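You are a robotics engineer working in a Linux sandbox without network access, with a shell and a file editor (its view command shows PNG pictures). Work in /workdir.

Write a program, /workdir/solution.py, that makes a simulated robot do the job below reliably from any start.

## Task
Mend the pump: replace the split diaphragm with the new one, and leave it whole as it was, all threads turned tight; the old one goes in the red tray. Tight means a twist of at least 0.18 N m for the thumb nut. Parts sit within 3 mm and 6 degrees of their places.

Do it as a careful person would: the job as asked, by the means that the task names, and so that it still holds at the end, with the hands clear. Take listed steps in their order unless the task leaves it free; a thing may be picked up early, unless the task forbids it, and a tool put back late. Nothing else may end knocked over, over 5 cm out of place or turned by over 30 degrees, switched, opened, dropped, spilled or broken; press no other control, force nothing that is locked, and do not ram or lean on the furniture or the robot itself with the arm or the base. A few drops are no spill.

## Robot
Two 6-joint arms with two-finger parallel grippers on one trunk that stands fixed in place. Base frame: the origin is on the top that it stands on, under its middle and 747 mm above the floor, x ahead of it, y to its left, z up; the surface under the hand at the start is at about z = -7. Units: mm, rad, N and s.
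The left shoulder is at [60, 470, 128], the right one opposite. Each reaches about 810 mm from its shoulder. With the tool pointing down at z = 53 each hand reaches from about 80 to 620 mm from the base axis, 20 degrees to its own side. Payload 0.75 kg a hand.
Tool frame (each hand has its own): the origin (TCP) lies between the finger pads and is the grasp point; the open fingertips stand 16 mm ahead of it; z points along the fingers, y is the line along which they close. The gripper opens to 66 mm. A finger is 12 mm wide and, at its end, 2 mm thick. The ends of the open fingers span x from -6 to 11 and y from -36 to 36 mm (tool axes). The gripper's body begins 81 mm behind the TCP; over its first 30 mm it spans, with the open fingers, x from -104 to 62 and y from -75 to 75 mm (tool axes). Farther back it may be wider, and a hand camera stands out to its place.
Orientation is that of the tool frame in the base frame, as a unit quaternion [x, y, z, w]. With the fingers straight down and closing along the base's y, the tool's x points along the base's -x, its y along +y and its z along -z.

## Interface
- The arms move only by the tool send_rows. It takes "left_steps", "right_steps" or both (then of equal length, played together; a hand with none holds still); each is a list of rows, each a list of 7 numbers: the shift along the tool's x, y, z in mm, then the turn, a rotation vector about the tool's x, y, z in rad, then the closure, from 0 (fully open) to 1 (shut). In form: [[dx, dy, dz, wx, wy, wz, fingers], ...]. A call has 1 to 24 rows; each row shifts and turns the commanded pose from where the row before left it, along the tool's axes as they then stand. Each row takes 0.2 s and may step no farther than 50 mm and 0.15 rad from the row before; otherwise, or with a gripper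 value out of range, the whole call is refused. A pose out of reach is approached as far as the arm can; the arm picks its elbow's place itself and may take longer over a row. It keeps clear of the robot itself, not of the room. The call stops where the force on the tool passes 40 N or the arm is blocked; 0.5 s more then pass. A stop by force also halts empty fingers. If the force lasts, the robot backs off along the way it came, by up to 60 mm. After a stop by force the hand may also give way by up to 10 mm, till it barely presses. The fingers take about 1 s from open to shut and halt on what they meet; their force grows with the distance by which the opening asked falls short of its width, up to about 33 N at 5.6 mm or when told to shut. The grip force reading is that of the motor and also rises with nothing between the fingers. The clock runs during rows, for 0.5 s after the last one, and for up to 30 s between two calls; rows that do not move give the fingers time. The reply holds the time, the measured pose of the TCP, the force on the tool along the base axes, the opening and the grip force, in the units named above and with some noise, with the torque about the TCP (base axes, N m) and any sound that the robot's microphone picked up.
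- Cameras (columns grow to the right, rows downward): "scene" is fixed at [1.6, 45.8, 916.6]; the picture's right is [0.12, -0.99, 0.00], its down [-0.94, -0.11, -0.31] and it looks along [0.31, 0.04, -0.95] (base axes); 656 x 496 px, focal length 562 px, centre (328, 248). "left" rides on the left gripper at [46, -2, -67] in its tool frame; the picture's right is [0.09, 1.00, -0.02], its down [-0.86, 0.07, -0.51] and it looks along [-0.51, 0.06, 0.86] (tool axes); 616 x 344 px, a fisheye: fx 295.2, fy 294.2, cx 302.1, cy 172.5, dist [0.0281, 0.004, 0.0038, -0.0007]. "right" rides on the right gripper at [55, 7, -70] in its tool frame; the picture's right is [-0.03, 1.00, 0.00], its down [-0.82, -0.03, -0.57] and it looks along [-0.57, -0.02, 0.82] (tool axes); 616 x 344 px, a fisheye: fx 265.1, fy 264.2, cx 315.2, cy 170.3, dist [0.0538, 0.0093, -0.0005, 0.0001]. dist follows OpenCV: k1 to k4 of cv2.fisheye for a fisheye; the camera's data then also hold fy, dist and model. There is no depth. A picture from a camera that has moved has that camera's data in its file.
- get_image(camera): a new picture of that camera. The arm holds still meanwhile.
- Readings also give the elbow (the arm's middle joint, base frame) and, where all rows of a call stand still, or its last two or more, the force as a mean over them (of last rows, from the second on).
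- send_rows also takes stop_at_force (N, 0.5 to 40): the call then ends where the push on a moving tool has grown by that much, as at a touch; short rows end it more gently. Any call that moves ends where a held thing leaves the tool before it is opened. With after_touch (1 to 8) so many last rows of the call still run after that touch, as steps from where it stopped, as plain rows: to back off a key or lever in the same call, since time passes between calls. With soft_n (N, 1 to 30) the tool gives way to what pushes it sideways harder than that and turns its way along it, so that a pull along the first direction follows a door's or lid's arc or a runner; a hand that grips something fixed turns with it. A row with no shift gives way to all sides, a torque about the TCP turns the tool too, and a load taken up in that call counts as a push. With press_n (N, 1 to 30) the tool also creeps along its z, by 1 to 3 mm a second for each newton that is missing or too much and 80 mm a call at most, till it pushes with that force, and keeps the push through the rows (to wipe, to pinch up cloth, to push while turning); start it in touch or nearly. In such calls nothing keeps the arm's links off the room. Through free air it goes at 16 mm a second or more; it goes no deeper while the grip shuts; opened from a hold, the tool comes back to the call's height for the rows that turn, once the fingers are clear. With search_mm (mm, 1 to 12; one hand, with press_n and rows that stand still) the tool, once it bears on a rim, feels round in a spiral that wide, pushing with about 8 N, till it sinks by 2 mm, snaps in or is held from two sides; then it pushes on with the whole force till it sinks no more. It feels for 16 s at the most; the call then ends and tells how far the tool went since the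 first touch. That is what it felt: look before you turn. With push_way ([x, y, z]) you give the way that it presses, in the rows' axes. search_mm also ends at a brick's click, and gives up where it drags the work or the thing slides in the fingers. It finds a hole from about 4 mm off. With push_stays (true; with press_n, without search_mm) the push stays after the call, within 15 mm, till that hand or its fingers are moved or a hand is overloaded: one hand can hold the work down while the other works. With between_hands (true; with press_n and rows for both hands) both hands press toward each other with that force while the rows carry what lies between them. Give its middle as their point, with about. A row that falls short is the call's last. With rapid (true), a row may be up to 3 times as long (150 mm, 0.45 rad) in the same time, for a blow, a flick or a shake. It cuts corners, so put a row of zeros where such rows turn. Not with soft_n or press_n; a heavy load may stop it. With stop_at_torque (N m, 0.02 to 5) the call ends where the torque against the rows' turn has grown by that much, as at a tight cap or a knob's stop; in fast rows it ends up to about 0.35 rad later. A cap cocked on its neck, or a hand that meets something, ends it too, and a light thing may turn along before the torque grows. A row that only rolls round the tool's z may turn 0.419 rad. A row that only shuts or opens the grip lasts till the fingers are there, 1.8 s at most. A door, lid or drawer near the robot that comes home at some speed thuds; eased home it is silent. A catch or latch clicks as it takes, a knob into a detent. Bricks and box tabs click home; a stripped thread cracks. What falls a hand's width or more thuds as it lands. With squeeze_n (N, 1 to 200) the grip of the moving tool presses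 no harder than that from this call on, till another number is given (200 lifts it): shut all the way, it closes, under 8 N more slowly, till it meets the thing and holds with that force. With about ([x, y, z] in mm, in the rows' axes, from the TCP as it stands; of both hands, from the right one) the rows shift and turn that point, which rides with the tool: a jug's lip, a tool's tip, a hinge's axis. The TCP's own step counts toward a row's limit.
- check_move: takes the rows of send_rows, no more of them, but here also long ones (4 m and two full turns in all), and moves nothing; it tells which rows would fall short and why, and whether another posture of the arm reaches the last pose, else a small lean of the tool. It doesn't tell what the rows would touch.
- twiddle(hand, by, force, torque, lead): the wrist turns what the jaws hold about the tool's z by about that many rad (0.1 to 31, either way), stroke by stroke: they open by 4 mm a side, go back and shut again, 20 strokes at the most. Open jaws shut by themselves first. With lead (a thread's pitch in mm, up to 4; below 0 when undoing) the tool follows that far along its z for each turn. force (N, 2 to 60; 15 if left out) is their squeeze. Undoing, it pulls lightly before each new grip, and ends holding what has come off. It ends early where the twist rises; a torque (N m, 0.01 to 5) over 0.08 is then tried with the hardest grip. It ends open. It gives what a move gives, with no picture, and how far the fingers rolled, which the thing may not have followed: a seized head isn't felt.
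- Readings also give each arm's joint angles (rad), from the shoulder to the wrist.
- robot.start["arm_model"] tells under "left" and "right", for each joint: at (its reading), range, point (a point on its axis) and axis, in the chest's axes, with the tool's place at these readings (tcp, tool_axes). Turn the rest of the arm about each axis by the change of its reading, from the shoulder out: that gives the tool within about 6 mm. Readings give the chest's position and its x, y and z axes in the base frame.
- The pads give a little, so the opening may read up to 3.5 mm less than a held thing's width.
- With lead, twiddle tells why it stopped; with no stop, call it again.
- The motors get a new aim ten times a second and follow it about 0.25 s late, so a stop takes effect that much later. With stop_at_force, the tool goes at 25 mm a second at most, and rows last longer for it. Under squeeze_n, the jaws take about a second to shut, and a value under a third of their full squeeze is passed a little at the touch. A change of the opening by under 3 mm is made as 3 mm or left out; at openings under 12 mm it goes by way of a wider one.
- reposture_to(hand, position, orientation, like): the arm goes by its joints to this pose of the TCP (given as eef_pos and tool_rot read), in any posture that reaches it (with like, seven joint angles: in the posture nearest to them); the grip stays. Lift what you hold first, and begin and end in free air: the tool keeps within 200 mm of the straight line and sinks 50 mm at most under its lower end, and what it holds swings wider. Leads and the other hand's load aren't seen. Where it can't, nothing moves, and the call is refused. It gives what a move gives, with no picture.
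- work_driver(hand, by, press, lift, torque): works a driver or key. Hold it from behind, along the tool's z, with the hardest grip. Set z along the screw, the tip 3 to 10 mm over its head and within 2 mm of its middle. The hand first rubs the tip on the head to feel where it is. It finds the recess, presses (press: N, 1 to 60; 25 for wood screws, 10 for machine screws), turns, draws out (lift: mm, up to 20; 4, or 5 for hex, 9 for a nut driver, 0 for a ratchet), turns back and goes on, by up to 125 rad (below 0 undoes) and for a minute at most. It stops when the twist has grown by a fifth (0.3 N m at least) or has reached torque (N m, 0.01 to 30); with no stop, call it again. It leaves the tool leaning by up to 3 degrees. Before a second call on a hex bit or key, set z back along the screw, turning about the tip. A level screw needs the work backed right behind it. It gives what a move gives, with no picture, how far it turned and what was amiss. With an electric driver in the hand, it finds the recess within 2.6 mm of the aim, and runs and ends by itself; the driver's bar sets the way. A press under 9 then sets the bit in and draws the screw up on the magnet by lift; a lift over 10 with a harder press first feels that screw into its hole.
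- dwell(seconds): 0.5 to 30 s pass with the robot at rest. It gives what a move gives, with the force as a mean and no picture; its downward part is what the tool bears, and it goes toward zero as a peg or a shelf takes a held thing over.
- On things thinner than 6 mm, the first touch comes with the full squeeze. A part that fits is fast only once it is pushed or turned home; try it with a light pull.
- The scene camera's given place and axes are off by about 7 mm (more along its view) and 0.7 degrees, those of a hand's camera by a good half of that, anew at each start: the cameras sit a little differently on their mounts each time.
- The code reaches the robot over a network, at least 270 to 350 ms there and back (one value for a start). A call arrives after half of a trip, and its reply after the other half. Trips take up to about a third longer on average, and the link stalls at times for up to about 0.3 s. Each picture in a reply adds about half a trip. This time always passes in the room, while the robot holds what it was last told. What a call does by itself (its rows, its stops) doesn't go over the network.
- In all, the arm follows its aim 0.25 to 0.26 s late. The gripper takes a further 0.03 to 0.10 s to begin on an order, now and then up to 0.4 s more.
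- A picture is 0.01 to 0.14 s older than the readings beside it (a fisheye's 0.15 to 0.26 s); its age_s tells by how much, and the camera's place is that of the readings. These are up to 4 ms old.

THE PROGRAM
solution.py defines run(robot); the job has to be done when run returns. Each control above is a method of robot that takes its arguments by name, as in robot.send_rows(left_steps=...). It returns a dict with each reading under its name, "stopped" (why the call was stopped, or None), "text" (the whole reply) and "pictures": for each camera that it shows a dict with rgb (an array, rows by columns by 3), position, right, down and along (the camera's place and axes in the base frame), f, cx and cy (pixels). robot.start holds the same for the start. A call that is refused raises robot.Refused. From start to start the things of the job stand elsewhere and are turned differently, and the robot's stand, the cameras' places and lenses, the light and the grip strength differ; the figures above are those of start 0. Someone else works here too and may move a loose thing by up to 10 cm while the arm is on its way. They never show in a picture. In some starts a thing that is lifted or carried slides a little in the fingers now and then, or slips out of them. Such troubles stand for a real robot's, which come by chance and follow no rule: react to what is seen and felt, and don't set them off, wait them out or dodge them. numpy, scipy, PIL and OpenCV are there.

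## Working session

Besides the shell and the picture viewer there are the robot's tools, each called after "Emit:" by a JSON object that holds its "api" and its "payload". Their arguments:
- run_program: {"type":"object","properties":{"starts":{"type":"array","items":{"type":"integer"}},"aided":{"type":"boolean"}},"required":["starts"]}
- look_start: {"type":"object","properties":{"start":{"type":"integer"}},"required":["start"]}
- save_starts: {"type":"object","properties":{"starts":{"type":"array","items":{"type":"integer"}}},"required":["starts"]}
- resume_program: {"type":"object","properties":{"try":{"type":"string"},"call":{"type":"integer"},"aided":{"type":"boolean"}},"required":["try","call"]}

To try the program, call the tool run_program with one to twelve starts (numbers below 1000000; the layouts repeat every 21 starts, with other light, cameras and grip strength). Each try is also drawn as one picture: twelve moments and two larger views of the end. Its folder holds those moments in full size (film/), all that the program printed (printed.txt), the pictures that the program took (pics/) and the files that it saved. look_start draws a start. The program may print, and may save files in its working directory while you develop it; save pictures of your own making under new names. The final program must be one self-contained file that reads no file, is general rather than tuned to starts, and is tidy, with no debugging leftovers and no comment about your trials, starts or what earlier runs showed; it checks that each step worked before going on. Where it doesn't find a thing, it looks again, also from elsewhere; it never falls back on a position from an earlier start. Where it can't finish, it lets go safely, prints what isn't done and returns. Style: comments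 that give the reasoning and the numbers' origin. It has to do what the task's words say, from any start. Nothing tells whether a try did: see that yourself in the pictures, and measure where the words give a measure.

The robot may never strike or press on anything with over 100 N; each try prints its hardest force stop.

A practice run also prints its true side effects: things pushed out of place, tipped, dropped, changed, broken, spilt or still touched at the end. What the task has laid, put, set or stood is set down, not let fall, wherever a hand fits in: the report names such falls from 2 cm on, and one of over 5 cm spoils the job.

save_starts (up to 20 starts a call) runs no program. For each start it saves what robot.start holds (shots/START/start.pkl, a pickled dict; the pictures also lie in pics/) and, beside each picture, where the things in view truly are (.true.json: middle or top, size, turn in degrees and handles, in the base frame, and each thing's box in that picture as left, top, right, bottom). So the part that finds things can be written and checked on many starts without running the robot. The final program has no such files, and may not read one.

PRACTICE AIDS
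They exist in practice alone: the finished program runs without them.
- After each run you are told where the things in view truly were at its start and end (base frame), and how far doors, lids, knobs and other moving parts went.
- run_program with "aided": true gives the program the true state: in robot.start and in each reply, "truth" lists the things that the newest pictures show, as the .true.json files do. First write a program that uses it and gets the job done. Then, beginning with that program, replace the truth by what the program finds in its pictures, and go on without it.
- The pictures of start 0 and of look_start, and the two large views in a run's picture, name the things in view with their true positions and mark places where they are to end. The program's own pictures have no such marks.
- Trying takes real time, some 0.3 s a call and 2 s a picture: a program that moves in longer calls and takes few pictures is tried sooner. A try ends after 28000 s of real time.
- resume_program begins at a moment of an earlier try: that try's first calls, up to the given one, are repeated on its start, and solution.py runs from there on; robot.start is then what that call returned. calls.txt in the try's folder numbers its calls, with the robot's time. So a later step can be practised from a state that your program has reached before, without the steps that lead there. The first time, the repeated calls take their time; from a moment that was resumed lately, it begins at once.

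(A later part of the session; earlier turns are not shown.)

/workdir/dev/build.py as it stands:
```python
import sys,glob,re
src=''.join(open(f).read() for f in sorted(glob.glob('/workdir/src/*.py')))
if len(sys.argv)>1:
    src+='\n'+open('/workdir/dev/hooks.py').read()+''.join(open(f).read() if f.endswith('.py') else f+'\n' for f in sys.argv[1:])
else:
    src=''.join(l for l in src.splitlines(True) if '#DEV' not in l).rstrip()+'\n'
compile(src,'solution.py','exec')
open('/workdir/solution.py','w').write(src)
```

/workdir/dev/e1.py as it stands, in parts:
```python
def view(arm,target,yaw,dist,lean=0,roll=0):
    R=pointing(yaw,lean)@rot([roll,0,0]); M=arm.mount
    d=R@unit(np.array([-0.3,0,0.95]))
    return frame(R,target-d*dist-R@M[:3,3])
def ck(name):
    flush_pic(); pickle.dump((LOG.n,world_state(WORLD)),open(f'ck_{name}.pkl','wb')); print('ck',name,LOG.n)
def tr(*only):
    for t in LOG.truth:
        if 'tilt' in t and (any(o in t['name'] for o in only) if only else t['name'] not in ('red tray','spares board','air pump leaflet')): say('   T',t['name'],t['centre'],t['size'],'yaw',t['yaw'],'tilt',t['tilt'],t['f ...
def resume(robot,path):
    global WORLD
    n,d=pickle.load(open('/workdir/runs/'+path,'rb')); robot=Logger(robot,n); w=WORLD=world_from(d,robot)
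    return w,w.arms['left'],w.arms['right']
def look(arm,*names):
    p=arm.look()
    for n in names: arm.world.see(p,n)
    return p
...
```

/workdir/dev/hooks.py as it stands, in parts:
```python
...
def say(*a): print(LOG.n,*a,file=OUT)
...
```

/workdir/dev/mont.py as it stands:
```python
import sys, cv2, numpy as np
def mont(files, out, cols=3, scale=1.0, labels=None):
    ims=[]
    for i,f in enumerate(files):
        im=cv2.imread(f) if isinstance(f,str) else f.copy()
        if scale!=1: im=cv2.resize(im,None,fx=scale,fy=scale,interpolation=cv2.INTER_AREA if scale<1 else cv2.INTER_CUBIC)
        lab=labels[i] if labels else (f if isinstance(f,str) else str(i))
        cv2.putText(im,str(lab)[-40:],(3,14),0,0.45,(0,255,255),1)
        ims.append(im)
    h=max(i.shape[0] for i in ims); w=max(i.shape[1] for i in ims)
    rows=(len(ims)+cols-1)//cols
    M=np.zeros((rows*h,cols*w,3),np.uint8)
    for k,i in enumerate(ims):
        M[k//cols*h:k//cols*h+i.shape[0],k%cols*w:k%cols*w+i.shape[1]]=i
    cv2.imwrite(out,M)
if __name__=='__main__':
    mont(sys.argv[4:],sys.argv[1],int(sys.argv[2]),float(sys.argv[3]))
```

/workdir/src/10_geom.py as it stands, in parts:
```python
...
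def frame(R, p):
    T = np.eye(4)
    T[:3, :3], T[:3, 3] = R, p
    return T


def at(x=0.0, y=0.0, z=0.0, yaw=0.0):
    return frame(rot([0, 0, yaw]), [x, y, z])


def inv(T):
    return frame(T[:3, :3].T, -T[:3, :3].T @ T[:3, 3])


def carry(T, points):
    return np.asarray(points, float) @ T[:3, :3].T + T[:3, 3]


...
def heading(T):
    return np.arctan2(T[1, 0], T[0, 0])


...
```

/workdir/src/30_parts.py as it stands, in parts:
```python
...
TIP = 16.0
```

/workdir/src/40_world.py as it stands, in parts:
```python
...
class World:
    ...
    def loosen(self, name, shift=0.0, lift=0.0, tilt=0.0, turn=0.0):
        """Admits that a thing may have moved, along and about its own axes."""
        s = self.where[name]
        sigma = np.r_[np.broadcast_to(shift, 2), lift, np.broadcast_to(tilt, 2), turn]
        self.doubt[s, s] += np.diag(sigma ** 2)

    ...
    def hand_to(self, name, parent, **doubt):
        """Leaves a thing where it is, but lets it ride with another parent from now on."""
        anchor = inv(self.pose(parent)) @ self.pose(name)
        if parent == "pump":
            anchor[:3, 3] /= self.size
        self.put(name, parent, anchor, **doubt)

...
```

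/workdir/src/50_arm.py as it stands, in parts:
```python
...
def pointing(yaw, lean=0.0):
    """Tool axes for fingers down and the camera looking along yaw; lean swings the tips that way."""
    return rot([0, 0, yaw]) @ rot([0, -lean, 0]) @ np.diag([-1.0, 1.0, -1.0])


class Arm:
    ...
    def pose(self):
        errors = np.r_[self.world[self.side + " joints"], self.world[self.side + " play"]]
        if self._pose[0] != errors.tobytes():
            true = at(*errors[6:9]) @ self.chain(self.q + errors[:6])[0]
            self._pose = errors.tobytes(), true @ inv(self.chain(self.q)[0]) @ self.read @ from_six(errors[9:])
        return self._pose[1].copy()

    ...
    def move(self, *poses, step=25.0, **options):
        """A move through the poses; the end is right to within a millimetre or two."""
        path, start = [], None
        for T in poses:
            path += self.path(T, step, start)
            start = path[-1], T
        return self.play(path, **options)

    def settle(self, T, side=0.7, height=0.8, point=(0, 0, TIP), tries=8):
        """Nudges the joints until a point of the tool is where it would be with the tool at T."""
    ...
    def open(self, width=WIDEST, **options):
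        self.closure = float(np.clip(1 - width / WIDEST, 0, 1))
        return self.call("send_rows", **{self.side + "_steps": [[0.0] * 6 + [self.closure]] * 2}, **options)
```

Emit:
{"api": "resume_program", "payload": {"try": "008_start17", "call": 121, "aided": true}}

```text
start 17: the program ran to its end; ended at 376 s after 113 calls; force stops 0; side effects: ap nut is still touched; picture: runs/009_start17/film.png
truly, at the start (base frame, mm): air pump middle [215.0, 65.0, 35.0], turned -72.0 degrees; pump cover middle [217.0, 59.0, 36.0], turned -72.0 degrees; new diaphragm middle [313.0, 370.0, 9.0], turned -102.0 degrees; thumb nut middle [195.0, 127.0, 68.0], turned -72.0 degrees; thumb nut middle [239.0, -8.0, 69.0], turned -131.0 degrees; scrap top [356.0, -136.0, 1.0], turned -80.0 degrees; red tray middle [356.0, -136.0, 8.0], turned -80.0 degrees; spares board middle [251.0, 265.0, 2.0], turned -19.0 degrees; air pump leaflet middle [548.0, 44.0, 130.0], turned -96.0 degrees; teal t-shirt middle [432.0, -432.0, 33.0], its own corners (two of the hem, then the upper outer ends) [[459.0, -491.0, -1.0], [410.0, -443.0, -1.0], [439.0, -326.0, -1.0], [470.0, -407.0, -1.0]], the middle of its top edge [453.0, -416.0, 74.0], 17% lying open
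truly, at the end (base frame, mm): air pump middle [217.0, 64.0, 35.0], turned -74.0 degrees; pump cover middle [218.0, 59.0, 36.0], turned -74.0 degrees; new diaphragm middle [313.0, 370.0, 9.0], turned -102.0 degrees; thumb nut middle [201.0, 126.0, 73.0], turned 84.0 degrees; thumb nut middle [238.0, -10.0, 69.0], turned -133.0 degrees; scrap top [356.0, -136.0, 1.0], turned -80.0 degrees; spares board middle [251.0, 265.0, 2.0], turned -19.0 degrees; teal t-shirt middle [432.0, -432.0, 33.0], its own corners (two of the hem, then the upper outer ends) [[459.0, -491.0, -1.0], [410.0, -443.0, -1.0], [439.0, -326.0, -1.0], [470.0, -407.0, -1.0]], the middle of its top edge [453.0, -416.0, 74.0], 17% lying open; red tray middle [356.0, -136.0, 8.0], turned -80.0 degrees; air pump leaflet middle [548.0, 44.0, 130.0], turned -96.0 degrees
ck a0 132
ck a1 144
ck a2 157
ck a3 171
ck a4 183
ck a5 196
ck a6 208
ck a7 218
ck a8 234
```

```bash
cd /workdir; grep -v "miss\|gap\|see cover\|T thumb nut \[23" runs/009_start17/out.txt | cut -c1-170 | head -120
```

```text
122 209.4s l send_rows {'left_steps': 3} [196.1 128.6  86.8] F [ 1.3 -2.7 -3.6] M [0.17, 0.14, 0.02] w 24.2 33.4  
123    T pump cover [217.0, 60.0, 36.0] [166.0, 60.0, 51.0] yaw -73.0 tilt 0 [10.0, 61.0]
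123    T thumb nut [196.0, 129.0, 76.0] [26.0, 26.0, 14.0] yaw -177.0 tilt 0 [69.0, 83.0]
124 211.5s l send_rows {'left_steps': 3} [196.8 127.4  85.5] F [ 0.7 -1.6  3.6] M [0.21, 0.17, 0.03] w 24.2 33.4  
125    T pump cover [217.0, 60.0, 36.0] [166.0, 60.0, 51.0] yaw -73.0 tilt 0 [10.0, 61.0]
125    T thumb nut [197.0, 127.0, 75.0] [26.0, 26.0, 14.0] yaw -177.0 tilt 0 [68.0, 82.0]
126 213.4s l send_rows {'left_steps': 2} [197.3 127.1  85.6] F [-0.3  0.4  0.5] M [-0.21, -0.1, 0.01] w 36.3 0.0  
127 216.5s l send_rows {'left_steps': 11} [197.1 127.1  85.6] F [ 0.2 -0.7  0.6] M [-0.12, -0.05, 0.0] w 36.3 0.0  
128    see nut a 0.44 |u| 2.2 at [196.3 127.8  65.5] yaw -73.0 tilt 0.0 in pump [-71.1   0.1  69.5] s 1.043 | err [-0.7 -0.2 -0.7] tilt 0 yaw -178.0
128    T pump cover [217.0, 60.0, 36.0] [166.0, 60.0, 51.0] yaw -73.0 tilt 0 [10.0, 61.0]
128    T thumb nut [197.0, 128.0, 73.0] [26.0, 26.0, 14.0] yaw -178.0 tilt 0 [67.0, 80.0]
129 218.7s l send_rows {'left_steps': 3} [196.5 128.1  85.1] F [ 1.2 -1.1  0.9] M [0.1, 0.06, -0.03] w 36.3 0.1  
130 220.2s l send_rows {'left_steps': 2} [196.6 127.7  85.2] F [ 0.6 -0.9  2.1] M [0.23, 0.12, 0.0] w 24.6 33.0  
131 223.2s l send_rows {'left_steps': 11} [196.7 127.7  85.2] F [ 2.1 -2.1  6.5] M [0.12, 0.1, -0.02] w 24.6 33.3  
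132    see nut a 0.57 |u| 1.3 at [196.7 127.5  65.8] yaw -72.8 tilt 0.0 in pump [-70.7   0.1  69.9] s 1.043 | err [-0.3 -0.5 -0.3] tilt 0 yaw 50.0
132    T thumb nut [197.0, 128.0, 73.0] [26.0, 26.0, 14.0] yaw 50.0 tilt 0 [66.0, 80.0]
133 225.4s l send_rows {'left_steps': 3} [197.  127.4  87.4] F [ 2.6 -4.1 -2.1] M [0.2, 0.15, 0.01] w 24.6 33.0  
134    T pump cover [217.0, 60.0, 36.0] [166.0, 60.0, 51.0] yaw -73.0 tilt 0 [10.0, 61.0]
134    T thumb nut [197.0, 127.0, 76.0] [26.0, 26.0, 14.0] yaw 50.0 tilt 0 [69.0, 83.0]
135 227.3s l send_rows {'left_steps': 3} [197.4 127.2  85.8] F [ 1.6 -2.1  2.2] M [0.26, 0.08, 0.02] w 24.6 32.8  
136    T pump cover [217.0, 60.0, 36.0] [166.0, 60.0, 51.0] yaw -73.0 tilt 0 [10.0, 61.0]
136    T thumb nut [197.0, 127.0, 74.0] [26.0, 26.0, 14.0] yaw 51.0 tilt 1 [67.0, 81.0]
137 229.3s l send_rows {'left_steps': 2} [197.4 126.4  85.7] F [ 0.3 -1.6  3.6] M [0.22, 0.11, 0.01] w 35.9 0.0  
138 232.4s l send_rows {'left_steps': 11} [197.4 126.   85.7] F [ 1.1 -4.4  2.1] M [0.17, 0.11, 0.03] w 35.9 0.1  
139    see nut a 0.46 |u| 1.9 at [196.8 127.3  65.8] yaw -73.3 tilt 0.0 in pump [-70.7   0.1  69.9] s 1.043 | err [-0.2  0.3 -0.4] tilt 0 yaw 52.0
139    T pump cover [217.0, 60.0, 36.0] [166.0, 60.0, 51.0] yaw -73.0 tilt 0 [10.0, 61.0]
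139    T thumb nut [197.0, 127.0, 73.0] [26.0, 26.0, 14.0] yaw 52.0 tilt 0 [67.0, 80.0]
140 234.5s l send_rows {'left_steps': 3} [196.3 126.2  85.9] F [ 2.2 -2.7  2.3] M [0.11, 0.11, 0.0] w 35.9 0.0  
141 236.0s l send_rows {'left_steps': 3} [196.5 127.4  84.3] F [-1.4  0.   2.4] M [0.07, 0.06, -0.03] w 35.9 0.0  
142 237.7s l send_rows {'left_steps': 2} [196.5 127.4  84.3] F [-0.6  0.   0.1] M [-0.17, -0.07, 0.03] w 24.6 33.2  
143 240.8s l send_rows {'left_steps': 11} [198.2 128.   84.2] F [-0.1  1.7  3.9] M [-0.13, -0.09, -0.04] w 24.6 33.1  
144    see nut a 0.61 |u| 1.5 at [197.  127.   66.2] yaw -72.9 tilt 0.0 in pump [-70.3   0.4  70.3] s 1.043 | err [-0.  -0.   0.1] tilt 0 yaw -80.0
144    T thumb nut [197.0, 127.0, 73.0] [26.0, 26.0, 14.0] yaw -80.0 tilt 0 [67.0, 80.0]
145 242.8s l send_rows {'left_steps': 3} [197.7 129.   86.3] F [-1.7  2.8 -6.9] M [-0.22, 0.0, -0.03] w 24.6 32.7  
146    T pump cover [217.0, 60.0, 36.0] [166.0, 60.0, 51.0] yaw -73.0 tilt 0 [10.0, 61.0]
146    T thumb nut [197.0, 128.0, 75.0] [26.0, 26.0, 14.0] yaw -80.0 tilt 0 [69.0, 82.0]
147 244.9s l send_rows {'left_steps': 3} [198.3 127.3  84.1] F [0.3 0.9 3.4] M [-0.13, -0.02, 0.0] w 24.6 33.1  
148    T pump cover [217.0, 60.0, 36.0] [166.0, 60.0, 51.0] yaw -73.0 tilt 0 [10.0, 61.0]
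148    T thumb nut [198.0, 127.0, 73.0] [26.0, 26.0, 14.0] yaw -80.0 tilt 0 [67.0, 80.0]
149 246.9s l send_rows {'left_steps': 2} [198.7 126.8  83.9] F [ 1.6 -4.3  2.3] M [0.21, 0.1, 0.02] w 35.9 0.0  
150 250.0s l send_rows {'left_steps': 11} [198.6 126.8  83.9] F [ 1.8 -0.6  2.4] M [-0.03, 0.02, 0.05] w 35.9 0.1  
151    see nut a 0.53 |u| 2.2 at [197.9 127.   65.5] yaw -73.3 tilt 0.0 in pump [-70.4   0.8  69.5] s 1.043 | err [-0.1 -0.  -0.7] tilt 0 yaw -80.0
151    T pump cover [217.0, 60.0, 36.0] [166.0, 60.0, 51.0] yaw -73.0 tilt 0 [10.0, 61.0]
151    T thumb nut [198.0, 127.0, 73.0] [26.0, 26.0, 14.0] yaw -80.0 tilt 0 [67.0, 80.0]
152 252.1s l send_rows {'left_steps': 3} [197.1 127.3  83.6] F [-1.3  4.7 -0.4] M [0.07, 0.08, 0.01] w 35.9 0.0  
153 253.6s l send_rows {'left_steps': 3} [198.3 125.8  83.8] F [ 1.7 -4.8 -1.9] M [0.17, 0.15, 0.01] w 35.9 0.0  
154 255.1s l send_rows {'left_steps': 3} [197.8 127.2  84.3] F [-0.8 -0.2 -4.3] M [-0.23, -0.02, 0.05] w 35.9 0.0  
155 256.5s l send_rows {'left_steps': 2} [197.9 127.2  84.3] F [ 1.  -1.3 -0.6] M [-0.19, -0.03, 0.02] w 24.2 32.7  
156 259.7s l send_rows {'left_steps': 11} [197.9 127.3  84.3] F [ 0.4 -2.6 -0.3] M [0.07, 0.01, -0.05] w 24.2 33.2  
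157    see nut a 0.58 |u| 0.8 at [198.  127.   66.1] yaw -73.1 tilt 0.0 in pump [-70.5   0.8  70.1] s 1.043 | err [ 0.   0.  -0.1] tilt 0 yaw 150.0
157    T thumb nut [198.0, 127.0, 73.0] [26.0, 26.0, 14.0] yaw 150.0 tilt 0 [67.0, 80.0]
158 261.9s l send_rows {'left_steps': 3} [197.9 127.4  86.8] F [-0.3  0.7 -6. ] M [-0.19, -0.12, -0.04] w 24.2 33.2  
159    T pump cover [217.0, 60.0, 36.0] [166.0, 60.0, 51.0] yaw -73.0 tilt 0 [10.0, 61.0]
159    T thumb nut [198.0, 128.0, 76.0] [26.0, 26.0, 14.0] yaw 150.0 tilt 0 [69.0, 83.0]
160 263.9s l send_rows {'left_steps': 3} [198.2 126.6  84.7] F [ 0.6 -1.3  0.1] M [-0.18, -0.05, 0.01] w 24.2 32.7  
161    T pump cover [217.0, 60.0, 36.0] [166.0, 60.0, 51.0] yaw -73.0 tilt 0 [10.0, 61.0]
161    T thumb nut [198.0, 127.0, 74.0] [26.0, 26.0, 14.0] yaw 150.0 tilt 0 [67.0, 81.0]
162 265.9s l send_rows {'left_steps': 2} [198.4 126.1  84.7] F [ 0.4 -2.9  1. ] M [0.19, 0.09, 0.04] w 36.3 0.1  
163 269.0s l send_rows {'left_steps': 11} [198.5 125.8  84.8] F [ 1.8 -4.3  2.4] M [0.16, 0.1, 0.02] w 36.3 0.1  
164    see nut a 0.47 |u| 2.1 at [198.3 126.9  66. ] yaw -73.5 tilt 0.0 in pump [-70.5   0.8  70.1] s 1.043 | err [ 0.3 -0.1 -0.1] tilt 0 yaw 150.0
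164    T pump cover [217.0, 60.0, 36.0] [166.0, 60.0, 51.0] yaw -73.0 tilt 0 [10.0, 61.0]
164    T thumb nut [198.0, 127.0, 73.0] [26.0, 26.0, 14.0] yaw 150.0 tilt 0 [67.0, 80.0]
165 271.1s l send_rows {'left_steps': 3} [198.4 126.2  84.8] F [ 0.6 -2.2  0.6] M [-0.17, -0.01, 0.04] w 36.3 0.1  
166 272.5s l send_rows {'left_steps': 3} [198.4 126.2  84.8] F [ 1.6 -3.9  0.5] M [-0.2, 0.0, 0.06] w 36.3 0.0  
167 273.9s l send_rows {'left_steps': 3} [197.5 128.5  84.8] F [ 0.2  0.1 -0.3] M [-0.06, 0.01, -0.01] w 36.3 0.1  
168 275.4s l send_rows {'left_steps': 3} [198.3 126.9  84.6] F [ 0.8 -1.5  1.8] M [0.15, 0.19, 0.05] w 36.3 0.1  
169 276.9s l send_rows {'left_steps': 2} [198.3 126.9  84.6] F [ 0.8 -1.7  1.7] M [0.18, 0.11, 0.02] w 25.0 32.9  
170 280.1s l send_rows {'left_steps': 11} [199.2 126.9  84.6] F [0.5 1.5 3. ] M [-0.11, 0.01, 0.0] w 25.0 32.9  
171    see nut a 0.60 |u| 1.7 at [198.5 126.7  66. ] yaw -73.3 tilt 0.0 in pump [-70.    1.   70.1] s 1.043 | err [-0.5 -0.3 -0.2] tilt 0 yaw 19.0
171    T thumb nut [199.0, 127.0, 73.0] [26.0, 26.0, 14.0] yaw 19.0 tilt 0 [67.0, 80.0]
172 282.3s l send_rows {'left_steps': 3} [199.  127.7  87.3] F [ 1.3 -2.8 -3.5] M [0.19, 0.11, 0.05] w 25.0 33.2  
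173    T pump cover [217.0, 60.0, 36.0] [166.0, 60.0, 51.0] yaw -73.0 tilt 0 [10.0, 61.0]
173    T thumb nut [199.0, 127.0, 76.0] [26.0, 26.0, 14.0] yaw 20.0 tilt 0 [69.0, 83.0]
174 284.3s l send_rows {'left_steps': 3} [199.5 126.5  85.9] F [ 2.4 -3.   2.9] M [0.16, 0.13, -0.01] w 25.0 33.0  
175    T pump cover [218.0, 59.0, 36.0] [166.0, 60.0, 51.0] yaw -74.0 tilt 0 [10.0, 61.0]
175    T thumb nut [199.0, 126.0, 74.0] [26.0, 26.0, 14.0] yaw 20.0 tilt 1 [67.0, 81.0]
176 287.0s l send_rows {'left_steps': 2} [199.5 126.5  85.4] F [ 0.8 -1.1  0.5] M [-0.01, 0.02, 0.03] w 35.9 0.1  
177 290.1s l send_rows {'left_steps': 11} [199.5 126.4  85.4] F [ 2.1 -2.1  1.9] M [0.15, 0.14, 0.04] w 35.9 0.1  
178    see nut a 0.54 |u| 1.8 at [199.7 126.6  65.6] yaw -73.8 tilt 0.0 in pump [-69.9   1.3  69.7] s 1.043 | err [ 0.7  0.6 -0.6] tilt 0 yaw 20.0
178    T pump cover [218.0, 59.0, 36.0] [166.0, 60.0, 51.0] yaw -74.0 tilt 0 [10.0, 61.0]
178    T thumb nut [199.0, 126.0, 73.0] [26.0, 26.0, 14.0] yaw 20.0 tilt 0 [67.0, 80.0]
179 292.2s l send_rows {'left_steps': 3} [199.6 126.2  85.5] F [-0.5  3.   0.3] M [-0.23, -0.05, 0.0] w 35.9 0.0  
180 293.7s l send_rows {'left_steps': 3} [199.3 126.8  85. ] F [0.1 0.4 1.3] M [-0.05, 0.0, -0.03] w 35.9 0.1  
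181 295.1s l send_rows {'left_steps': 2} [199.2 126.9  85. ] F [ 0.4  0.3 -0.6] M [-0.2, -0.03, -0.03] w 24.6 32.9  
182 298.2s l send_rows {'left_steps': 11} [199.5 127.1  85.1] F [0.  2.7 4.5] M [0.01, 0.05, 0.01] w 24.6 33.4  
183    see nut a 0.60 |u| 1.5 at [199.3 126.7  66. ] yaw -73.5 tilt 0.0 in pump [-70.3   1.1  70.1] s 1.043 | err [ 0.3 -0.3 -0.2] tilt 0 yaw -112.0
183    T thumb nut [199.0, 127.0, 73.0] [26.0, 26.0, 14.0] yaw -112.0 tilt 0 [67.0, 80.0]
184 300.3s l send_rows {'left_steps': 3} [199.3 127.2  86.8] F [-0.1  1.2 -6. ] M [-0.25, -0.06, -0.01] w 24.6 32.9  
185    T pump cover [218.0, 59.0, 36.0] [166.0, 60.0, 51.0] yaw -74.0 tilt 0 [10.0, 61.0]
185    T thumb nut [199.0, 127.0, 75.0] [26.0, 26.0, 14.0] yaw -112.0 tilt 0 [68.0, 82.0]
186 302.4s l send_rows {'left_steps': 3} [199.8 126.6  85.1] F [-1.6  4.1  3.3] M [-0.16, -0.03, -0.03] w 24.6 32.6  
187    T pump cover [218.0, 59.0, 36.0] [166.0, 60.0, 51.0] yaw -74.0 tilt 0 [10.0, 61.0]
187    T thumb nut [199.0, 126.0, 73.0] [26.0, 26.0, 14.0] yaw -112.0 tilt 1 [66.0, 80.0]
188 305.2s l send_rows {'left_steps': 2} [199.8 126.5  85.1] F [ 0.  -1.5  0. ] M [0.0, 0.05, 0.02] w 35.5 0.0  
189 308.4s l send_rows {'left_steps': 11} [199.9 126.4  85.1] F [0.1 1.1 2.3] M [0.13, 0.09, 0.04] w 35.5 0.0  
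190    see nut a 0.32 |u| 1.1 at [199.4 127.   65.9] yaw -73.7 tilt 0.0 in pump [-70.3   1.1  70.1] s 1.043 | err [ 0.4 -0.  -0.2] tilt 0 yaw -112.0
190    T pump cover [218.0, 59.0, 36.0] [166.0, 60.0, 51.0] yaw -74.0 tilt 0 [10.0, 61.0]
190    T thumb nut [199.0, 127.0, 73.0] [26.0, 26.0, 14.0] yaw -112.0 tilt 0 [67.0, 80.0]
191 310.6s l send_rows {'left_steps': 3} [198.9 126.   85. ] F [-0.4 -1.3  2.1] M [0.06, -0.03, -0.02] w 35.5 0.1  
192 312.0s l send_rows {'left_steps': 3} [199.3 128.1  85.2] F [-0.6 -0.1  1.2] M [0.0, 0.0, -0.01] w 35.5 0.1  
193 313.5s l send_rows {'left_steps': 3} [199.7 127.2  85.1] F [-0.4  2.5  1.8] M [0.21, 0.12, -0.06] w 35.5 0.0  
194 315.1s l send_rows {'left_steps': 2} [199.7 127.2  85.1] F [-1.7  2.6  0.9] M [-0.08, -0.01, -0.02] w 24.2 33.3  
195 318.3s l send_rows {'left_steps': 11} [199.6 126.8  85.2] F [-0.7 -1.2  8.3] M [0.26, 0.15, -0.02] w 24.2 32.7  
196    see nut a 0.57 |u| 1.0 at [199.7 126.7  66.1] yaw -73.6 tilt 0.0 in pump [-70.1   1.2  70.2] s 1.043 | err [-0.3 -0.3 -0.1] tilt 1 yaw 118.0
196    T thumb nut [200.0, 127.0, 73.0] [26.0, 26.0, 14.0] yaw 118.0 tilt 1 [67.0, 80.0]
197 320.5s l send_rows {'left_steps': 3} [199.1 127.   86.8] F [-1.   2.5 -5.5] M [-0.2, -0.06, -0.02] w 24.2 32.7  
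198    T pump cover [218.0, 59.0, 36.0] [166.0, 60.0, 51.0] yaw -74.0 tilt 0 [10.0, 61.0]
198    T thumb nut [199.0, 128.0, 75.0] [26.0, 26.0, 14.0] yaw 118.0 tilt 0 [69.0, 82.0]
199 322.7s l send_rows {'left_steps': 3} [199.6 126.4  85. ] F [ 0.7 -1.1  7. ] M [0.26, 0.18, 0.05] w 24.2 33.0  
200    T pump cover [218.0, 59.0, 36.0] [166.0, 60.0, 51.0] yaw -74.0 tilt 0 [10.0, 61.0]
200    T thumb nut [200.0, 126.0, 73.0] [26.0, 26.0, 14.0] yaw 118.0 tilt 0 [67.0, 80.0]
201 325.1s l send_rows {'left_steps': 2} [199.6 126.4  85. ] F [-0.5 -1.2 -0.1] M [-0.02, 0.05, 0.01] w 36.3 0.0  
202 328.3s l send_rows {'left_steps': 11} [200.1 125.3  85.1] F [-0.2 -1.2  2.4] M [0.04, 0.1, 0.08] w 36.3 0.0  
203    see nut a 0.46 |u| 2.1 at [199.6 126.6  66.1] yaw -73.8 tilt 0.0 in pump [-70.    1.2  70.2] s 1.043 | err [-0.4 -0.4 -0.1] tilt 0 yaw 118.0
203    T pump cover [218.0, 59.0, 36.0] [166.0, 60.0, 51.0] yaw -74.0 tilt 0 [10.0, 61.0]
203    T thumb nut [200.0, 127.0, 73.0] [26.0, 26.0, 14.0] yaw 118.0 tilt 0 [67.0, 80.0]
204 330.4s l send_rows {'left_steps': 3} [198.9 126.3  85. ] F [-1.1  2.1  0.2] M [-0.16, -0.11, -0.01] w 36.3 0.0  
205 331.9s l send_rows {'left_steps': 3} [200.1 126.6  85. ] F [1.2 0.1 1.4] M [-0.11, 0.05, 0.0] w 36.3 0.0  
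206 333.4s l send_rows {'left_steps': 2} [200.1 126.6  85. ] F [-0.2 -0.1  1.2] M [0.0, 0.0, 0.0] w 25.0 33.5  
207 336.5s l send_rows {'left_steps': 11} [199.6 127.1  84.9] F [ 0.  -0.5  3.5] M [0.17, 0.02, -0.06] w 25.0 33.4  
```

```bash
cd /workdir && cat > dev/e2.py <<'E'
def put_down(w,L,n,goal,width):
    G=lambda dz:at(z=dz)@goal@inv(inv(L.pose)@w.pose(n))
    L.move(G(max(20,w.pose(n)[2,3]-goal[2,3])),G(12)); look(L,n); L.move(G(1),step=4); L.move(G(-1),learn=False); look(L,n); tr()
    L.open(width); w.hand_to(n,'table',shift=1,lift=1,turn=.02); L.move(at(z=110)@L.pose); look(L,n); tr()
def run(robot):
    w,L,R=resume(robot,'008_start17/ck_a8.pkl'); n='nut a'
    w.hand_to(n,'left',shift=.5,lift=.5,tilt=.02); L.move(at(z=25)@L.pose,step=8); look(L,n,'cover')
    put_down(w,L,n,at(130,200,w.table,heading(w.pose(n))),40)
    n='nut b'
    N=w.pose(n); az=np.arctan2(*(N[:2,3]-L.pivots[0,:2])[::-1])
    G=lambda a,dz=0:frame(pointing(az+a),w.pose(n)[:3,3]+[0,0,TIP+3+dz])
    L.move(G(-2.8,45),G(-2.8,18)); look(L,'cover',n); L.move(G(-2.8),step=5)
    for i in range(6):
        L.settle(G(-2.8)); L.open(0); r=L.roll(5.6); w.loosen('pump',shift=2,turn=.03); w.loosen(n,lift=1,shift=.1); look(L,'cover',n); tr('nut')
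        if i<5: L.open(36); L.roll(-5.6)
    w.hand_to(n,'left',shift=.5,lift=.5,tilt=.02); L.move(at(z=25)@L.pose,step=8); look(L,n,'cover'); tr()
    put_down(w,L,n,at(130,260,w.table,heading(w.pose(n))-1),40)
    ck('nuts')
    n='cover'; G=lambda dz:w.pose(n)@frame(pointing(0),[0,0,49*w.size+dz])
    L.open(); L.move(G(70)); look(L,n); L.move(G(22)); look(L,n); L.settle(G(21)); L.move(G(0),step=5); L.settle(G(0)); look(L,n); L.open(0)
    w.hand_to(n,'left',shift=1,lift=.5,tilt=.02,turn=.01); look(L,n); tr()
    for dz in (10,20,50): L.move(at(z=dz)@L.pose,step=5); w.loosen(n,shift=.5,lift=.5,tilt=.03,turn=.01); look(L,n); tr()
    put_down(w,L,n,at(345,120,w.table,heading(w.pose(n))),66)
    ck('cover')
    mid=carry(w.pose('pump'),[0,0,30]); yaw=heading(w.pose('pump'))
    for x,dy,dist,lean,roll in ((0,1.57,170,0,0),(-30,1.57,150,.5,0),(30,1.57,150,.5,0),(0,1.57,160,-.3,0),(-20,0.6,160,0,0),(-20,0,160,.3,0),(0,0,160,-.3,0),(0,-.7,160,0,0),(-30,-1.57,150,.5,0),(30,-1.57,150,.5,0),(-20,-1.57,150,-.2,0),(0,-2.6,170,0.2,0)):
        try: L.move(view(L,carry(w.pose('pump'),[x,0,30]),yaw+dy,dist,lean,roll)); look(L,'pump')
        except Failed as e: say(e)
    tr(); ck('open')
E
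python3 dev/build.py dev/e1.py dev/e2.py
```

```text
(no output)
```

Emit:
{"api": "resume_program", "payload": {"try": "008_start17", "call": 121, "aided": true}}

```text
start 17: the program ran to its end; ended at 434 s after 125 calls; force stops 0; side effects: none; picture: runs/010_start17/film.png
truly, at the start (base frame, mm): air pump middle [215.0, 65.0, 35.0], turned -72.0 degrees; pump cover middle [217.0, 59.0, 36.0], turned -72.0 degrees; new diaphragm middle [313.0, 370.0, 9.0], turned -102.0 degrees; thumb nut middle [195.0, 127.0, 68.0], turned -72.0 degrees; thumb nut middle [239.0, -8.0, 69.0], turned -131.0 degrees; scrap top [356.0, -136.0, 1.0], turned -80.0 degrees; red tray middle [356.0, -136.0, 8.0], turned -80.0 degrees; spares board middle [251.0, 265.0, 2.0], turned -19.0 degrees; air pump leaflet middle [548.0, 44.0, 130.0], turned -96.0 degrees; teal t-shirt middle [432.0, -432.0, 33.0], its own corners (two of the hem, then the upper outer ends) [[459.0, -491.0, -1.0], [410.0, -443.0, -1.0], [439.0, -326.0, -1.0], [470.0, -407.0, -1.0]], the middle of its top edge [453.0, -416.0, 74.0], 17% lying open
truly, at the end (base frame, mm): air pump middle [215.0, 68.0, 35.0], turned -73.0 degrees; magnet arm middle [213.0, 72.0, 40.0], turned -73.0 degrees; pump cover middle [344.0, 120.0, 23.0], turned -73.0 degrees; new diaphragm middle [313.0, 370.0, 9.0], turned -102.0 degrees; arm keeper middle [203.0, 107.0, 49.0], turned -73.0 degrees; thumb nut middle [130.0, 199.0, 4.0], turned -178.0 degrees; thumb nut middle [130.0, 259.0, 4.0], turned -66.0 degrees; split diaphragm middle [214.0, 71.0, 32.0], turned -73.0 degrees; scrap top [356.0, -136.0, 1.0], turned -80.0 degrees; spares board middle [251.0, 265.0, 2.0], turned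 -19.0 degrees; red tray middle [356.0, -136.0, 8.0], turned -80.0 degrees; teal t-shirt middle [432.0, -432.0, 33.0], its own corners (two of the hem, then the upper outer ends) [[459.0, -491.0, -1.0], [410.0, -443.0, -1.0], [439.0, -326.0, -1.0], [470.0, -407.0, -1.0]], the middle of its top edge [453.0, -416.0, 74.0], 17% lying open; air pump leaflet middle [548.0, 44.0, 130.0], turned -96.0 degrees
ck nuts 194
ck cover 222
ck open 246
```

```bash
cd /workdir; grep -v "miss\|gap" runs/010_start17/out.txt | cut -c1-170 | tail -85; ls runs/010_start17/pics | grep png | tr '\n' ' '
```

```text
206    see cover 0.94 |u| 1.6 at [216.8  61.3   8.5] yaw -73.5 tilt 0.0 in pump [ 0.   0.  12.5] s 1.041 | err [-0.2  0.3 -1.8] tilt 0 yaw -73.0
207 370.1s l send_rows {'left_steps': 2} [216.9  60.7  59.9] F [ 2.8 -6.8  6.2] M [0.23, 0.18, 0.01] w 59.7 32.9  
208    see cover 0.95 |u| 0.2 at [216.5  61.7   8.6] yaw -73.3 tilt 0.1 in left [ 0.8  0.3 51.3] s 1.041 | err [ 0.5  0.7 -1.7] tilt 0 yaw -73.0
208    T air pump [215.0, 68.0, 35.0] [179.0, 60.0, 74.0] yaw -73.0 tilt 0 [-2.0, 72.0]
208    T pump cover [216.0, 61.0, 36.0] [166.0, 60.0, 51.0] yaw -73.0 tilt 0 [10.0, 61.0]
208    T new diaphragm [313.0, 370.0, 9.0] [30.0, 30.0, 23.0] yaw -102.0 tilt 0 [-2.0, 21.0]
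208    T thumb nut [130.0, 199.0, 4.0] [26.0, 26.0, 14.0] yaw -178.0 tilt 0 [-2.0, 11.0]
208    T thumb nut [130.0, 259.0, 4.0] [26.0, 26.0, 14.0] yaw -66.0 tilt 0 [-2.0, 11.0]
209 372.4s l send_rows {'left_steps': 4} [216.4  62.3  67.5] F [-1.1  1.7 -6.8] M [-0.23, 0.0, 0.0] w 59.7 33.3  
210    see cover 0.95 |u| 0.0 at [216.3  63.8  16.4] yaw -73.4 tilt 0.7 in left [ 0.8  0.3 51.3] s 1.041 | err [ 0.3 -0.5 -0.9] tilt 1 yaw -73.0
210    T air pump [215.0, 68.0, 35.0] [179.0, 60.0, 74.0] yaw -73.0 tilt 0 [-2.0, 72.0]
210    T pump cover [216.0, 64.0, 43.0] [166.0, 60.0, 51.0] yaw -73.0 tilt 1 [17.0, 70.0]
210    T new diaphragm [313.0, 370.0, 9.0] [30.0, 30.0, 23.0] yaw -102.0 tilt 0 [-2.0, 21.0]
210    T thumb nut [130.0, 199.0, 4.0] [26.0, 26.0, 14.0] yaw -178.0 tilt 0 [-2.0, 11.0]
210    T thumb nut [130.0, 259.0, 4.0] [26.0, 26.0, 14.0] yaw -66.0 tilt 0 [-2.0, 11.0]
211 375.2s l send_rows {'left_steps': 7} [216.   64.3  86.1] F [-0.6  2.4 -4.7] M [-0.21, -0.02, -0.01] w 59.7 32.3  
212    see cover 0.95 |u| 0.0 at [215.9  66.1  35. ] yaw -73.3 tilt 1.1 in left [ 0.8  0.3 51.3] s 1.041 | err [-0.  -0.4 -1.3] tilt 1 yaw -73.0
212    T air pump [215.0, 68.0, 35.0] [179.0, 60.0, 74.0] yaw -73.0 tilt 0 [-2.0, 72.0]
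212    T pump cover [216.0, 66.0, 62.0] [166.0, 60.0, 51.0] yaw -73.0 tilt 1 [35.0, 89.0]
212    T new diaphragm [313.0, 370.0, 9.0] [30.0, 30.0, 23.0] yaw -102.0 tilt 0 [-2.0, 21.0]
212    T thumb nut [130.0, 199.0, 4.0] [26.0, 26.0, 14.0] yaw -178.0 tilt 0 [-2.0, 11.0]
212    T thumb nut [130.0, 259.0, 4.0] [26.0, 26.0, 14.0] yaw -66.0 tilt 0 [-2.0, 11.0]
213 379.4s l send_rows {'left_steps': 13} [216.6  64.4 136.3] F [-1.3  2.2 -5.7] M [-0.21, 0.03, 0.01] w 59.7 33.0  
214    see cover 0.95 |u| 0.1 at [216.4  66.9  85.1] yaw -73.4 tilt 1.3 in left [ 0.8  0.3 51.3] s 1.041 | err [ 0.4  0.3 -1.2] tilt 1 yaw -73.0
214    T air pump [215.0, 68.0, 35.0] [179.0, 60.0, 74.0] yaw -73.0 tilt 0 [-2.0, 72.0]
214    T pump cover [216.0, 66.0, 112.0] [166.0, 60.0, 51.0] yaw -73.0 tilt 1 [84.0, 139.0]
214    T new diaphragm [313.0, 370.0, 9.0] [30.0, 30.0, 23.0] yaw -102.0 tilt 0 [-2.0, 21.0]
214    T thumb nut [130.0, 199.0, 4.0] [26.0, 26.0, 14.0] yaw -178.0 tilt 0 [-2.0, 11.0]
214    T thumb nut [130.0, 259.0, 4.0] [26.0, 26.0, 14.0] yaw -66.0 tilt 0 [-2.0, 11.0]
215 383.3s l send_rows {'left_steps': 12} [344.5 117.4  63.1] F [ 2.8 -2.8  1.9] M [0.11, 0.18, -0.04] w 59.7 32.7  
216    see cover 0.94 |u| 0.4 at [344.8 118.   11.8] yaw -73.2 tilt 0.6 in left [ 0.8  0.3 51.3] s 1.041 | err [ 0.8 -0.7 -0.5] tilt 1 yaw -73.0
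217 386.0s l send_rows {'left_steps': 6} [345.7 119.   49.1] F [ 0.3  0.9 -1.3] M [-0.17, -0.09, 0.01] w 59.7 33.4  
218 387.4s l send_rows {'left_steps': 3} [345.5 118.4  47.9] F [-2.1  4.1  1.7] M [-0.44, -0.16, 0.0] w 59.7 33.1  
219    see cover 0.92 |u| 0.7 at [345.1 119.4  -3.5] yaw -73.4 tilt 0.2 in left [ 0.8  0.3 51.3] s 1.041 | err [ 1.  -0.6 -0.8] tilt 0 yaw -73.0
219    T air pump [215.0, 68.0, 35.0] [179.0, 60.0, 74.0] yaw -73.0 tilt 0 [-2.0, 72.0]
219    T magnet arm [213.0, 72.0, 40.0] [90.0, 17.0, 15.0] yaw -73.0 tilt 0 [33.0, 48.0]
219    T pump cover [344.0, 120.0, 23.0] [166.0, 60.0, 51.0] yaw -73.0 tilt 0 [-2.0, 49.0]
219    T new diaphragm [313.0, 370.0, 9.0] [30.0, 30.0, 23.0] yaw -102.0 tilt 0 [-2.0, 21.0]
219    T arm keeper [203.0, 107.0, 49.0] [17.0, 17.0, 15.0] yaw -73.0 tilt 0 [42.0, 57.0]
219    T thumb nut [130.0, 199.0, 4.0] [26.0, 26.0, 14.0] yaw -178.0 tilt 0 [-2.0, 11.0]
219    T thumb nut [130.0, 259.0, 4.0] [26.0, 26.0, 14.0] yaw -66.0 tilt 0 [-2.0, 11.0]
219    T split diaphragm [214.0, 71.0, 32.0] [30.0, 30.0, 23.0] yaw -73.0 tilt 0 [21.0, 44.0]
220 389.9s l send_rows {'left_steps': 2} [345.7 118.7  47.9] F [-2.7  2.2 -1.2] M [-0.19, -0.06, -0.01] w 65.9 0.0  
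221 392.3s l send_rows {'left_steps': 7} [344.8 119.1 156. ] F [-0.7  1.9 -5.2] M [-0.04, -0.15, 0.0] w 65.9 0.0  
222    see cover 0.96 |u| 0.9 at [345.5 119.   -3.8] yaw -73.3 tilt 0.4 in table [345.5 119.    0.2] s 1.041 | err [ 1.3 -1.  -1.1] tilt 0 yaw -73.0
222    T air pump [215.0, 68.0, 35.0] [179.0, 60.0, 74.0] yaw -73.0 tilt 0 [-2.0, 72.0]
222    T magnet arm [213.0, 72.0, 40.0] [90.0, 17.0, 15.0] yaw -73.0 tilt 0 [33.0, 48.0]
222    T pump cover [344.0, 120.0, 23.0] [166.0, 60.0, 51.0] yaw -73.0 tilt 0 [-2.0, 48.0]
222    T new diaphragm [313.0, 370.0, 9.0] [30.0, 30.0, 23.0] yaw -102.0 tilt 0 [-2.0, 21.0]
222    T arm keeper [203.0, 107.0, 49.0] [17.0, 17.0, 15.0] yaw -73.0 tilt 0 [42.0, 57.0]
222    T thumb nut [130.0, 199.0, 4.0] [26.0, 26.0, 14.0] yaw -178.0 tilt 0 [-2.0, 11.0]
222    T thumb nut [130.0, 259.0, 4.0] [26.0, 26.0, 14.0] yaw -66.0 tilt 0 [-2.0, 11.0]
222    T split diaphragm [214.0, 71.0, 32.0] [30.0, 30.0, 23.0] yaw -73.0 tilt 0 [21.0, 44.0]
223 397.2s l send_rows {'left_steps': 17} [227.1  56.8 114.7] F [ 1.5 -4.   3.1] M [0.17, 0.09, -0.02] w 65.9 0.1  
224    see pump 0.00 |u| 0.0 at [217.2  61.6  -3.9] yaw -73.3 tilt 0.0 in table [217.2  61.6   0. ] s 1.041 | err [  0.4  -0.4 -32.7] tilt 0 yaw -73.0
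225 400.0s l send_rows {'left_steps': 6} [189.6  77.2  91.1] F [  1.  -10.8  -0.1] M [0.18, 0.04, 0.11] w 65.9 0.1  
226    see pump 0.00 |u| 0.0 at [217.2  61.6  -3.9] yaw -73.3 tilt 0.0 in table [217.2  61.6   0. ] s 1.041 | err [  0.4  -0.4 -32.7] tilt 0 yaw -73.0
227 402.4s l send_rows {'left_steps': 5} [206.1  20.   93.9] F [-0.1 -1.   0.9] M [0.19, -0.09, 0.03] w 65.9 0.1  
228    see pump 0.00 |u| 0.0 at [217.2  61.6  -3.9] yaw -73.3 tilt 0.0 in table [217.2  61.6   0. ] s 1.041 | err [  0.4  -0.4 -32.7] tilt 0 yaw -73.0
229 405.7s l send_rows {'left_steps': 9} [250.   63.4  96.9] F [ 5.  -7.5 -0.3] M [0.06, -0.11, 0.0] w 65.9 0.0  
230    see pump 0.00 |u| 0.0 at [217.2  61.6  -3.9] yaw -73.3 tilt 0.0 in table [217.2  61.6   0. ] s 1.041 | err [  0.4  -0.4 -32.7] tilt 0 yaw -73.0
231 409.9s l send_rows {'left_steps': 14} [214.8  69.3 103.9] F [ 3.9 -9.1  1. ] M [0.11, 0.11, 0.05] w 65.9 0.1  
232    see pump 0.00 |u| 0.0 at [217.2  61.6  -3.9] yaw -73.3 tilt 0.0 in table [217.2  61.6   0. ] s 1.041 | err [  0.4  -0.4 -32.7] tilt 0 yaw -73.0
233 412.8s l send_rows {'left_steps': 7} [201.3  92.2 104.3] F [ 3.7 -8.8  0.8] M [0.21, 0.04, -0.04] w 65.9 0.1  
234    see pump 0.00 |u| 0.0 at [217.2  61.6  -3.9] yaw -73.3 tilt 0.0 in table [217.2  61.6   0. ] s 1.041 | err [  0.4  -0.4 -32.7] tilt 0 yaw -73.0
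235 416.2s l send_rows {'left_steps': 10} [220.2  29.4  99.3] F [-4.3 16.3 -3.8] M [-0.18, -0.05, -0.03] w 65.9 0.1  
236    see pump 0.00 |u| 0.0 at [217.2  61.6  -3.9] yaw -73.3 tilt 0.0 in table [217.2  61.6   0. ] s 1.041 | err [  0.4  -0.4 -32.7] tilt 0 yaw -73.0
237 419.3s l send_rows {'left_steps': 8} [207.1  54.7 101.5] F [  4.  -12.1   1. ] M [0.24, -0.02, 0.01] w 65.9 0.0  
238    see pump 0.00 |u| 0.0 at [217.2  61.6  -3.9] yaw -73.3 tilt 0.0 in table [217.2  61.6   0. ] s 1.041 | err [  0.4  -0.4 -32.7] tilt 0 yaw -73.0
239 423.3s l send_rows {'left_steps': 13} [227.1 103.3  92.5] F [ 6.2 -9.  -1.1] M [0.09, -0.02, -0.06] w 65.9 0.1  
240    see pump 0.00 |u| 0.0 at [217.2  61.6  -3.9] yaw -73.3 tilt 0.0 in table [217.2  61.6   0. ] s 1.041 | err [  0.4  -0.4 -32.7] tilt 0 yaw -73.0
241 425.8s l send_rows {'left_steps': 5} [245.4  46.7  93.4] F [-2.7  6.2  0.1] M [0.17, 0.1, -0.1] w 65.9 0.0  
242    see pump 0.00 |u| 0.0 at [217.2  61.6  -3.9] yaw -73.3 tilt 0.0 in table [217.2  61.6   0. ] s 1.041 | err [  0.4  -0.4 -32.7] tilt 0 yaw -73.0
243 428.8s l send_rows {'left_steps': 8} [184.5  79.2  89.4] F [ 2.1 -5.2 -2.3] M [-0.16, 0.04, 0.0] w 65.9 0.0  
244    see pump 0.00 |u| 0.0 at [217.2  61.6  -3.9] yaw -73.3 tilt 0.0 in table [217.2  61.6   0. ] s 1.041 | err [  0.4  -0.4 -32.7] tilt 0 yaw -73.0
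245 432.8s l send_rows {'left_steps': 13} [228.4  59.7 112.9] F [-3.4  4.9 -1.3] M [0.0, 0.0, -0.01] w 65.9 0.0  
246    see pump 0.00 |u| 0.0 at [217.2  61.6  -3.9] yaw -73.3 tilt 0.0 in table [217.2  61.6   0. ] s 1.041 | err [  0.4  -0.4 -32.7] tilt 0 yaw -73.0
246    T air pump [215.0, 68.0, 35.0] [179.0, 60.0, 74.0] yaw -73.0 tilt 0 [-2.0, 72.0]
246    T magnet arm [213.0, 72.0, 40.0] [90.0, 17.0, 15.0] yaw -73.0 tilt 0 [33.0, 48.0]
246    T pump cover [344.0, 120.0, 23.0] [166.0, 60.0, 51.0] yaw -73.0 tilt 0 [-2.0, 48.0]
246    T new diaphragm [313.0, 370.0, 9.0] [30.0, 30.0, 23.0] yaw -102.0 tilt 0 [-2.0, 21.0]
246    T arm keeper [203.0, 107.0, 49.0] [17.0, 17.0, 15.0] yaw -73.0 tilt 0 [42.0, 57.0]
246    T thumb nut [130.0, 199.0, 4.0] [26.0, 26.0, 14.0] yaw -178.0 tilt 0 [-2.0, 11.0]
246    T thumb nut [130.0, 259.0, 4.0] [26.0, 26.0, 14.0] yaw -66.0 tilt 0 [-2.0, 11.0]
246    T split diaphragm [214.0, 71.0, 32.0] [30.0, 30.0, 23.0] yaw -73.0 tilt 0 [21.0, 44.0]
152_left.png 154_left.png 156_left.png 159_left.png 163_left.png 167_left.png 176_left.png 181_left.png 188_left.png 203_left.png 208_left.png 223_left.png 225_left.png 227_left.png 230_left.png 233_left.png 237_left.png 239_left.png 247_left.png 249_left.png 251_left.png 253_left.png 255_left.png 257_left.png 261_left.png 264_left.png 266_left.png 268_left.png 270_left.png 272_left.png 275_left.png 277_left.png 279_left.png 281_left.png 283_left.png 285_left.png 287_left.png 290_left.png 
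```

```bash
cd /workdir && python3 dev/mont.py view/a.png 3 0.5 runs/010_start17/ov/02{24,26,28,30,32,34,36,38,40,42,44,14}.jpg
```

```text
(no output)
```

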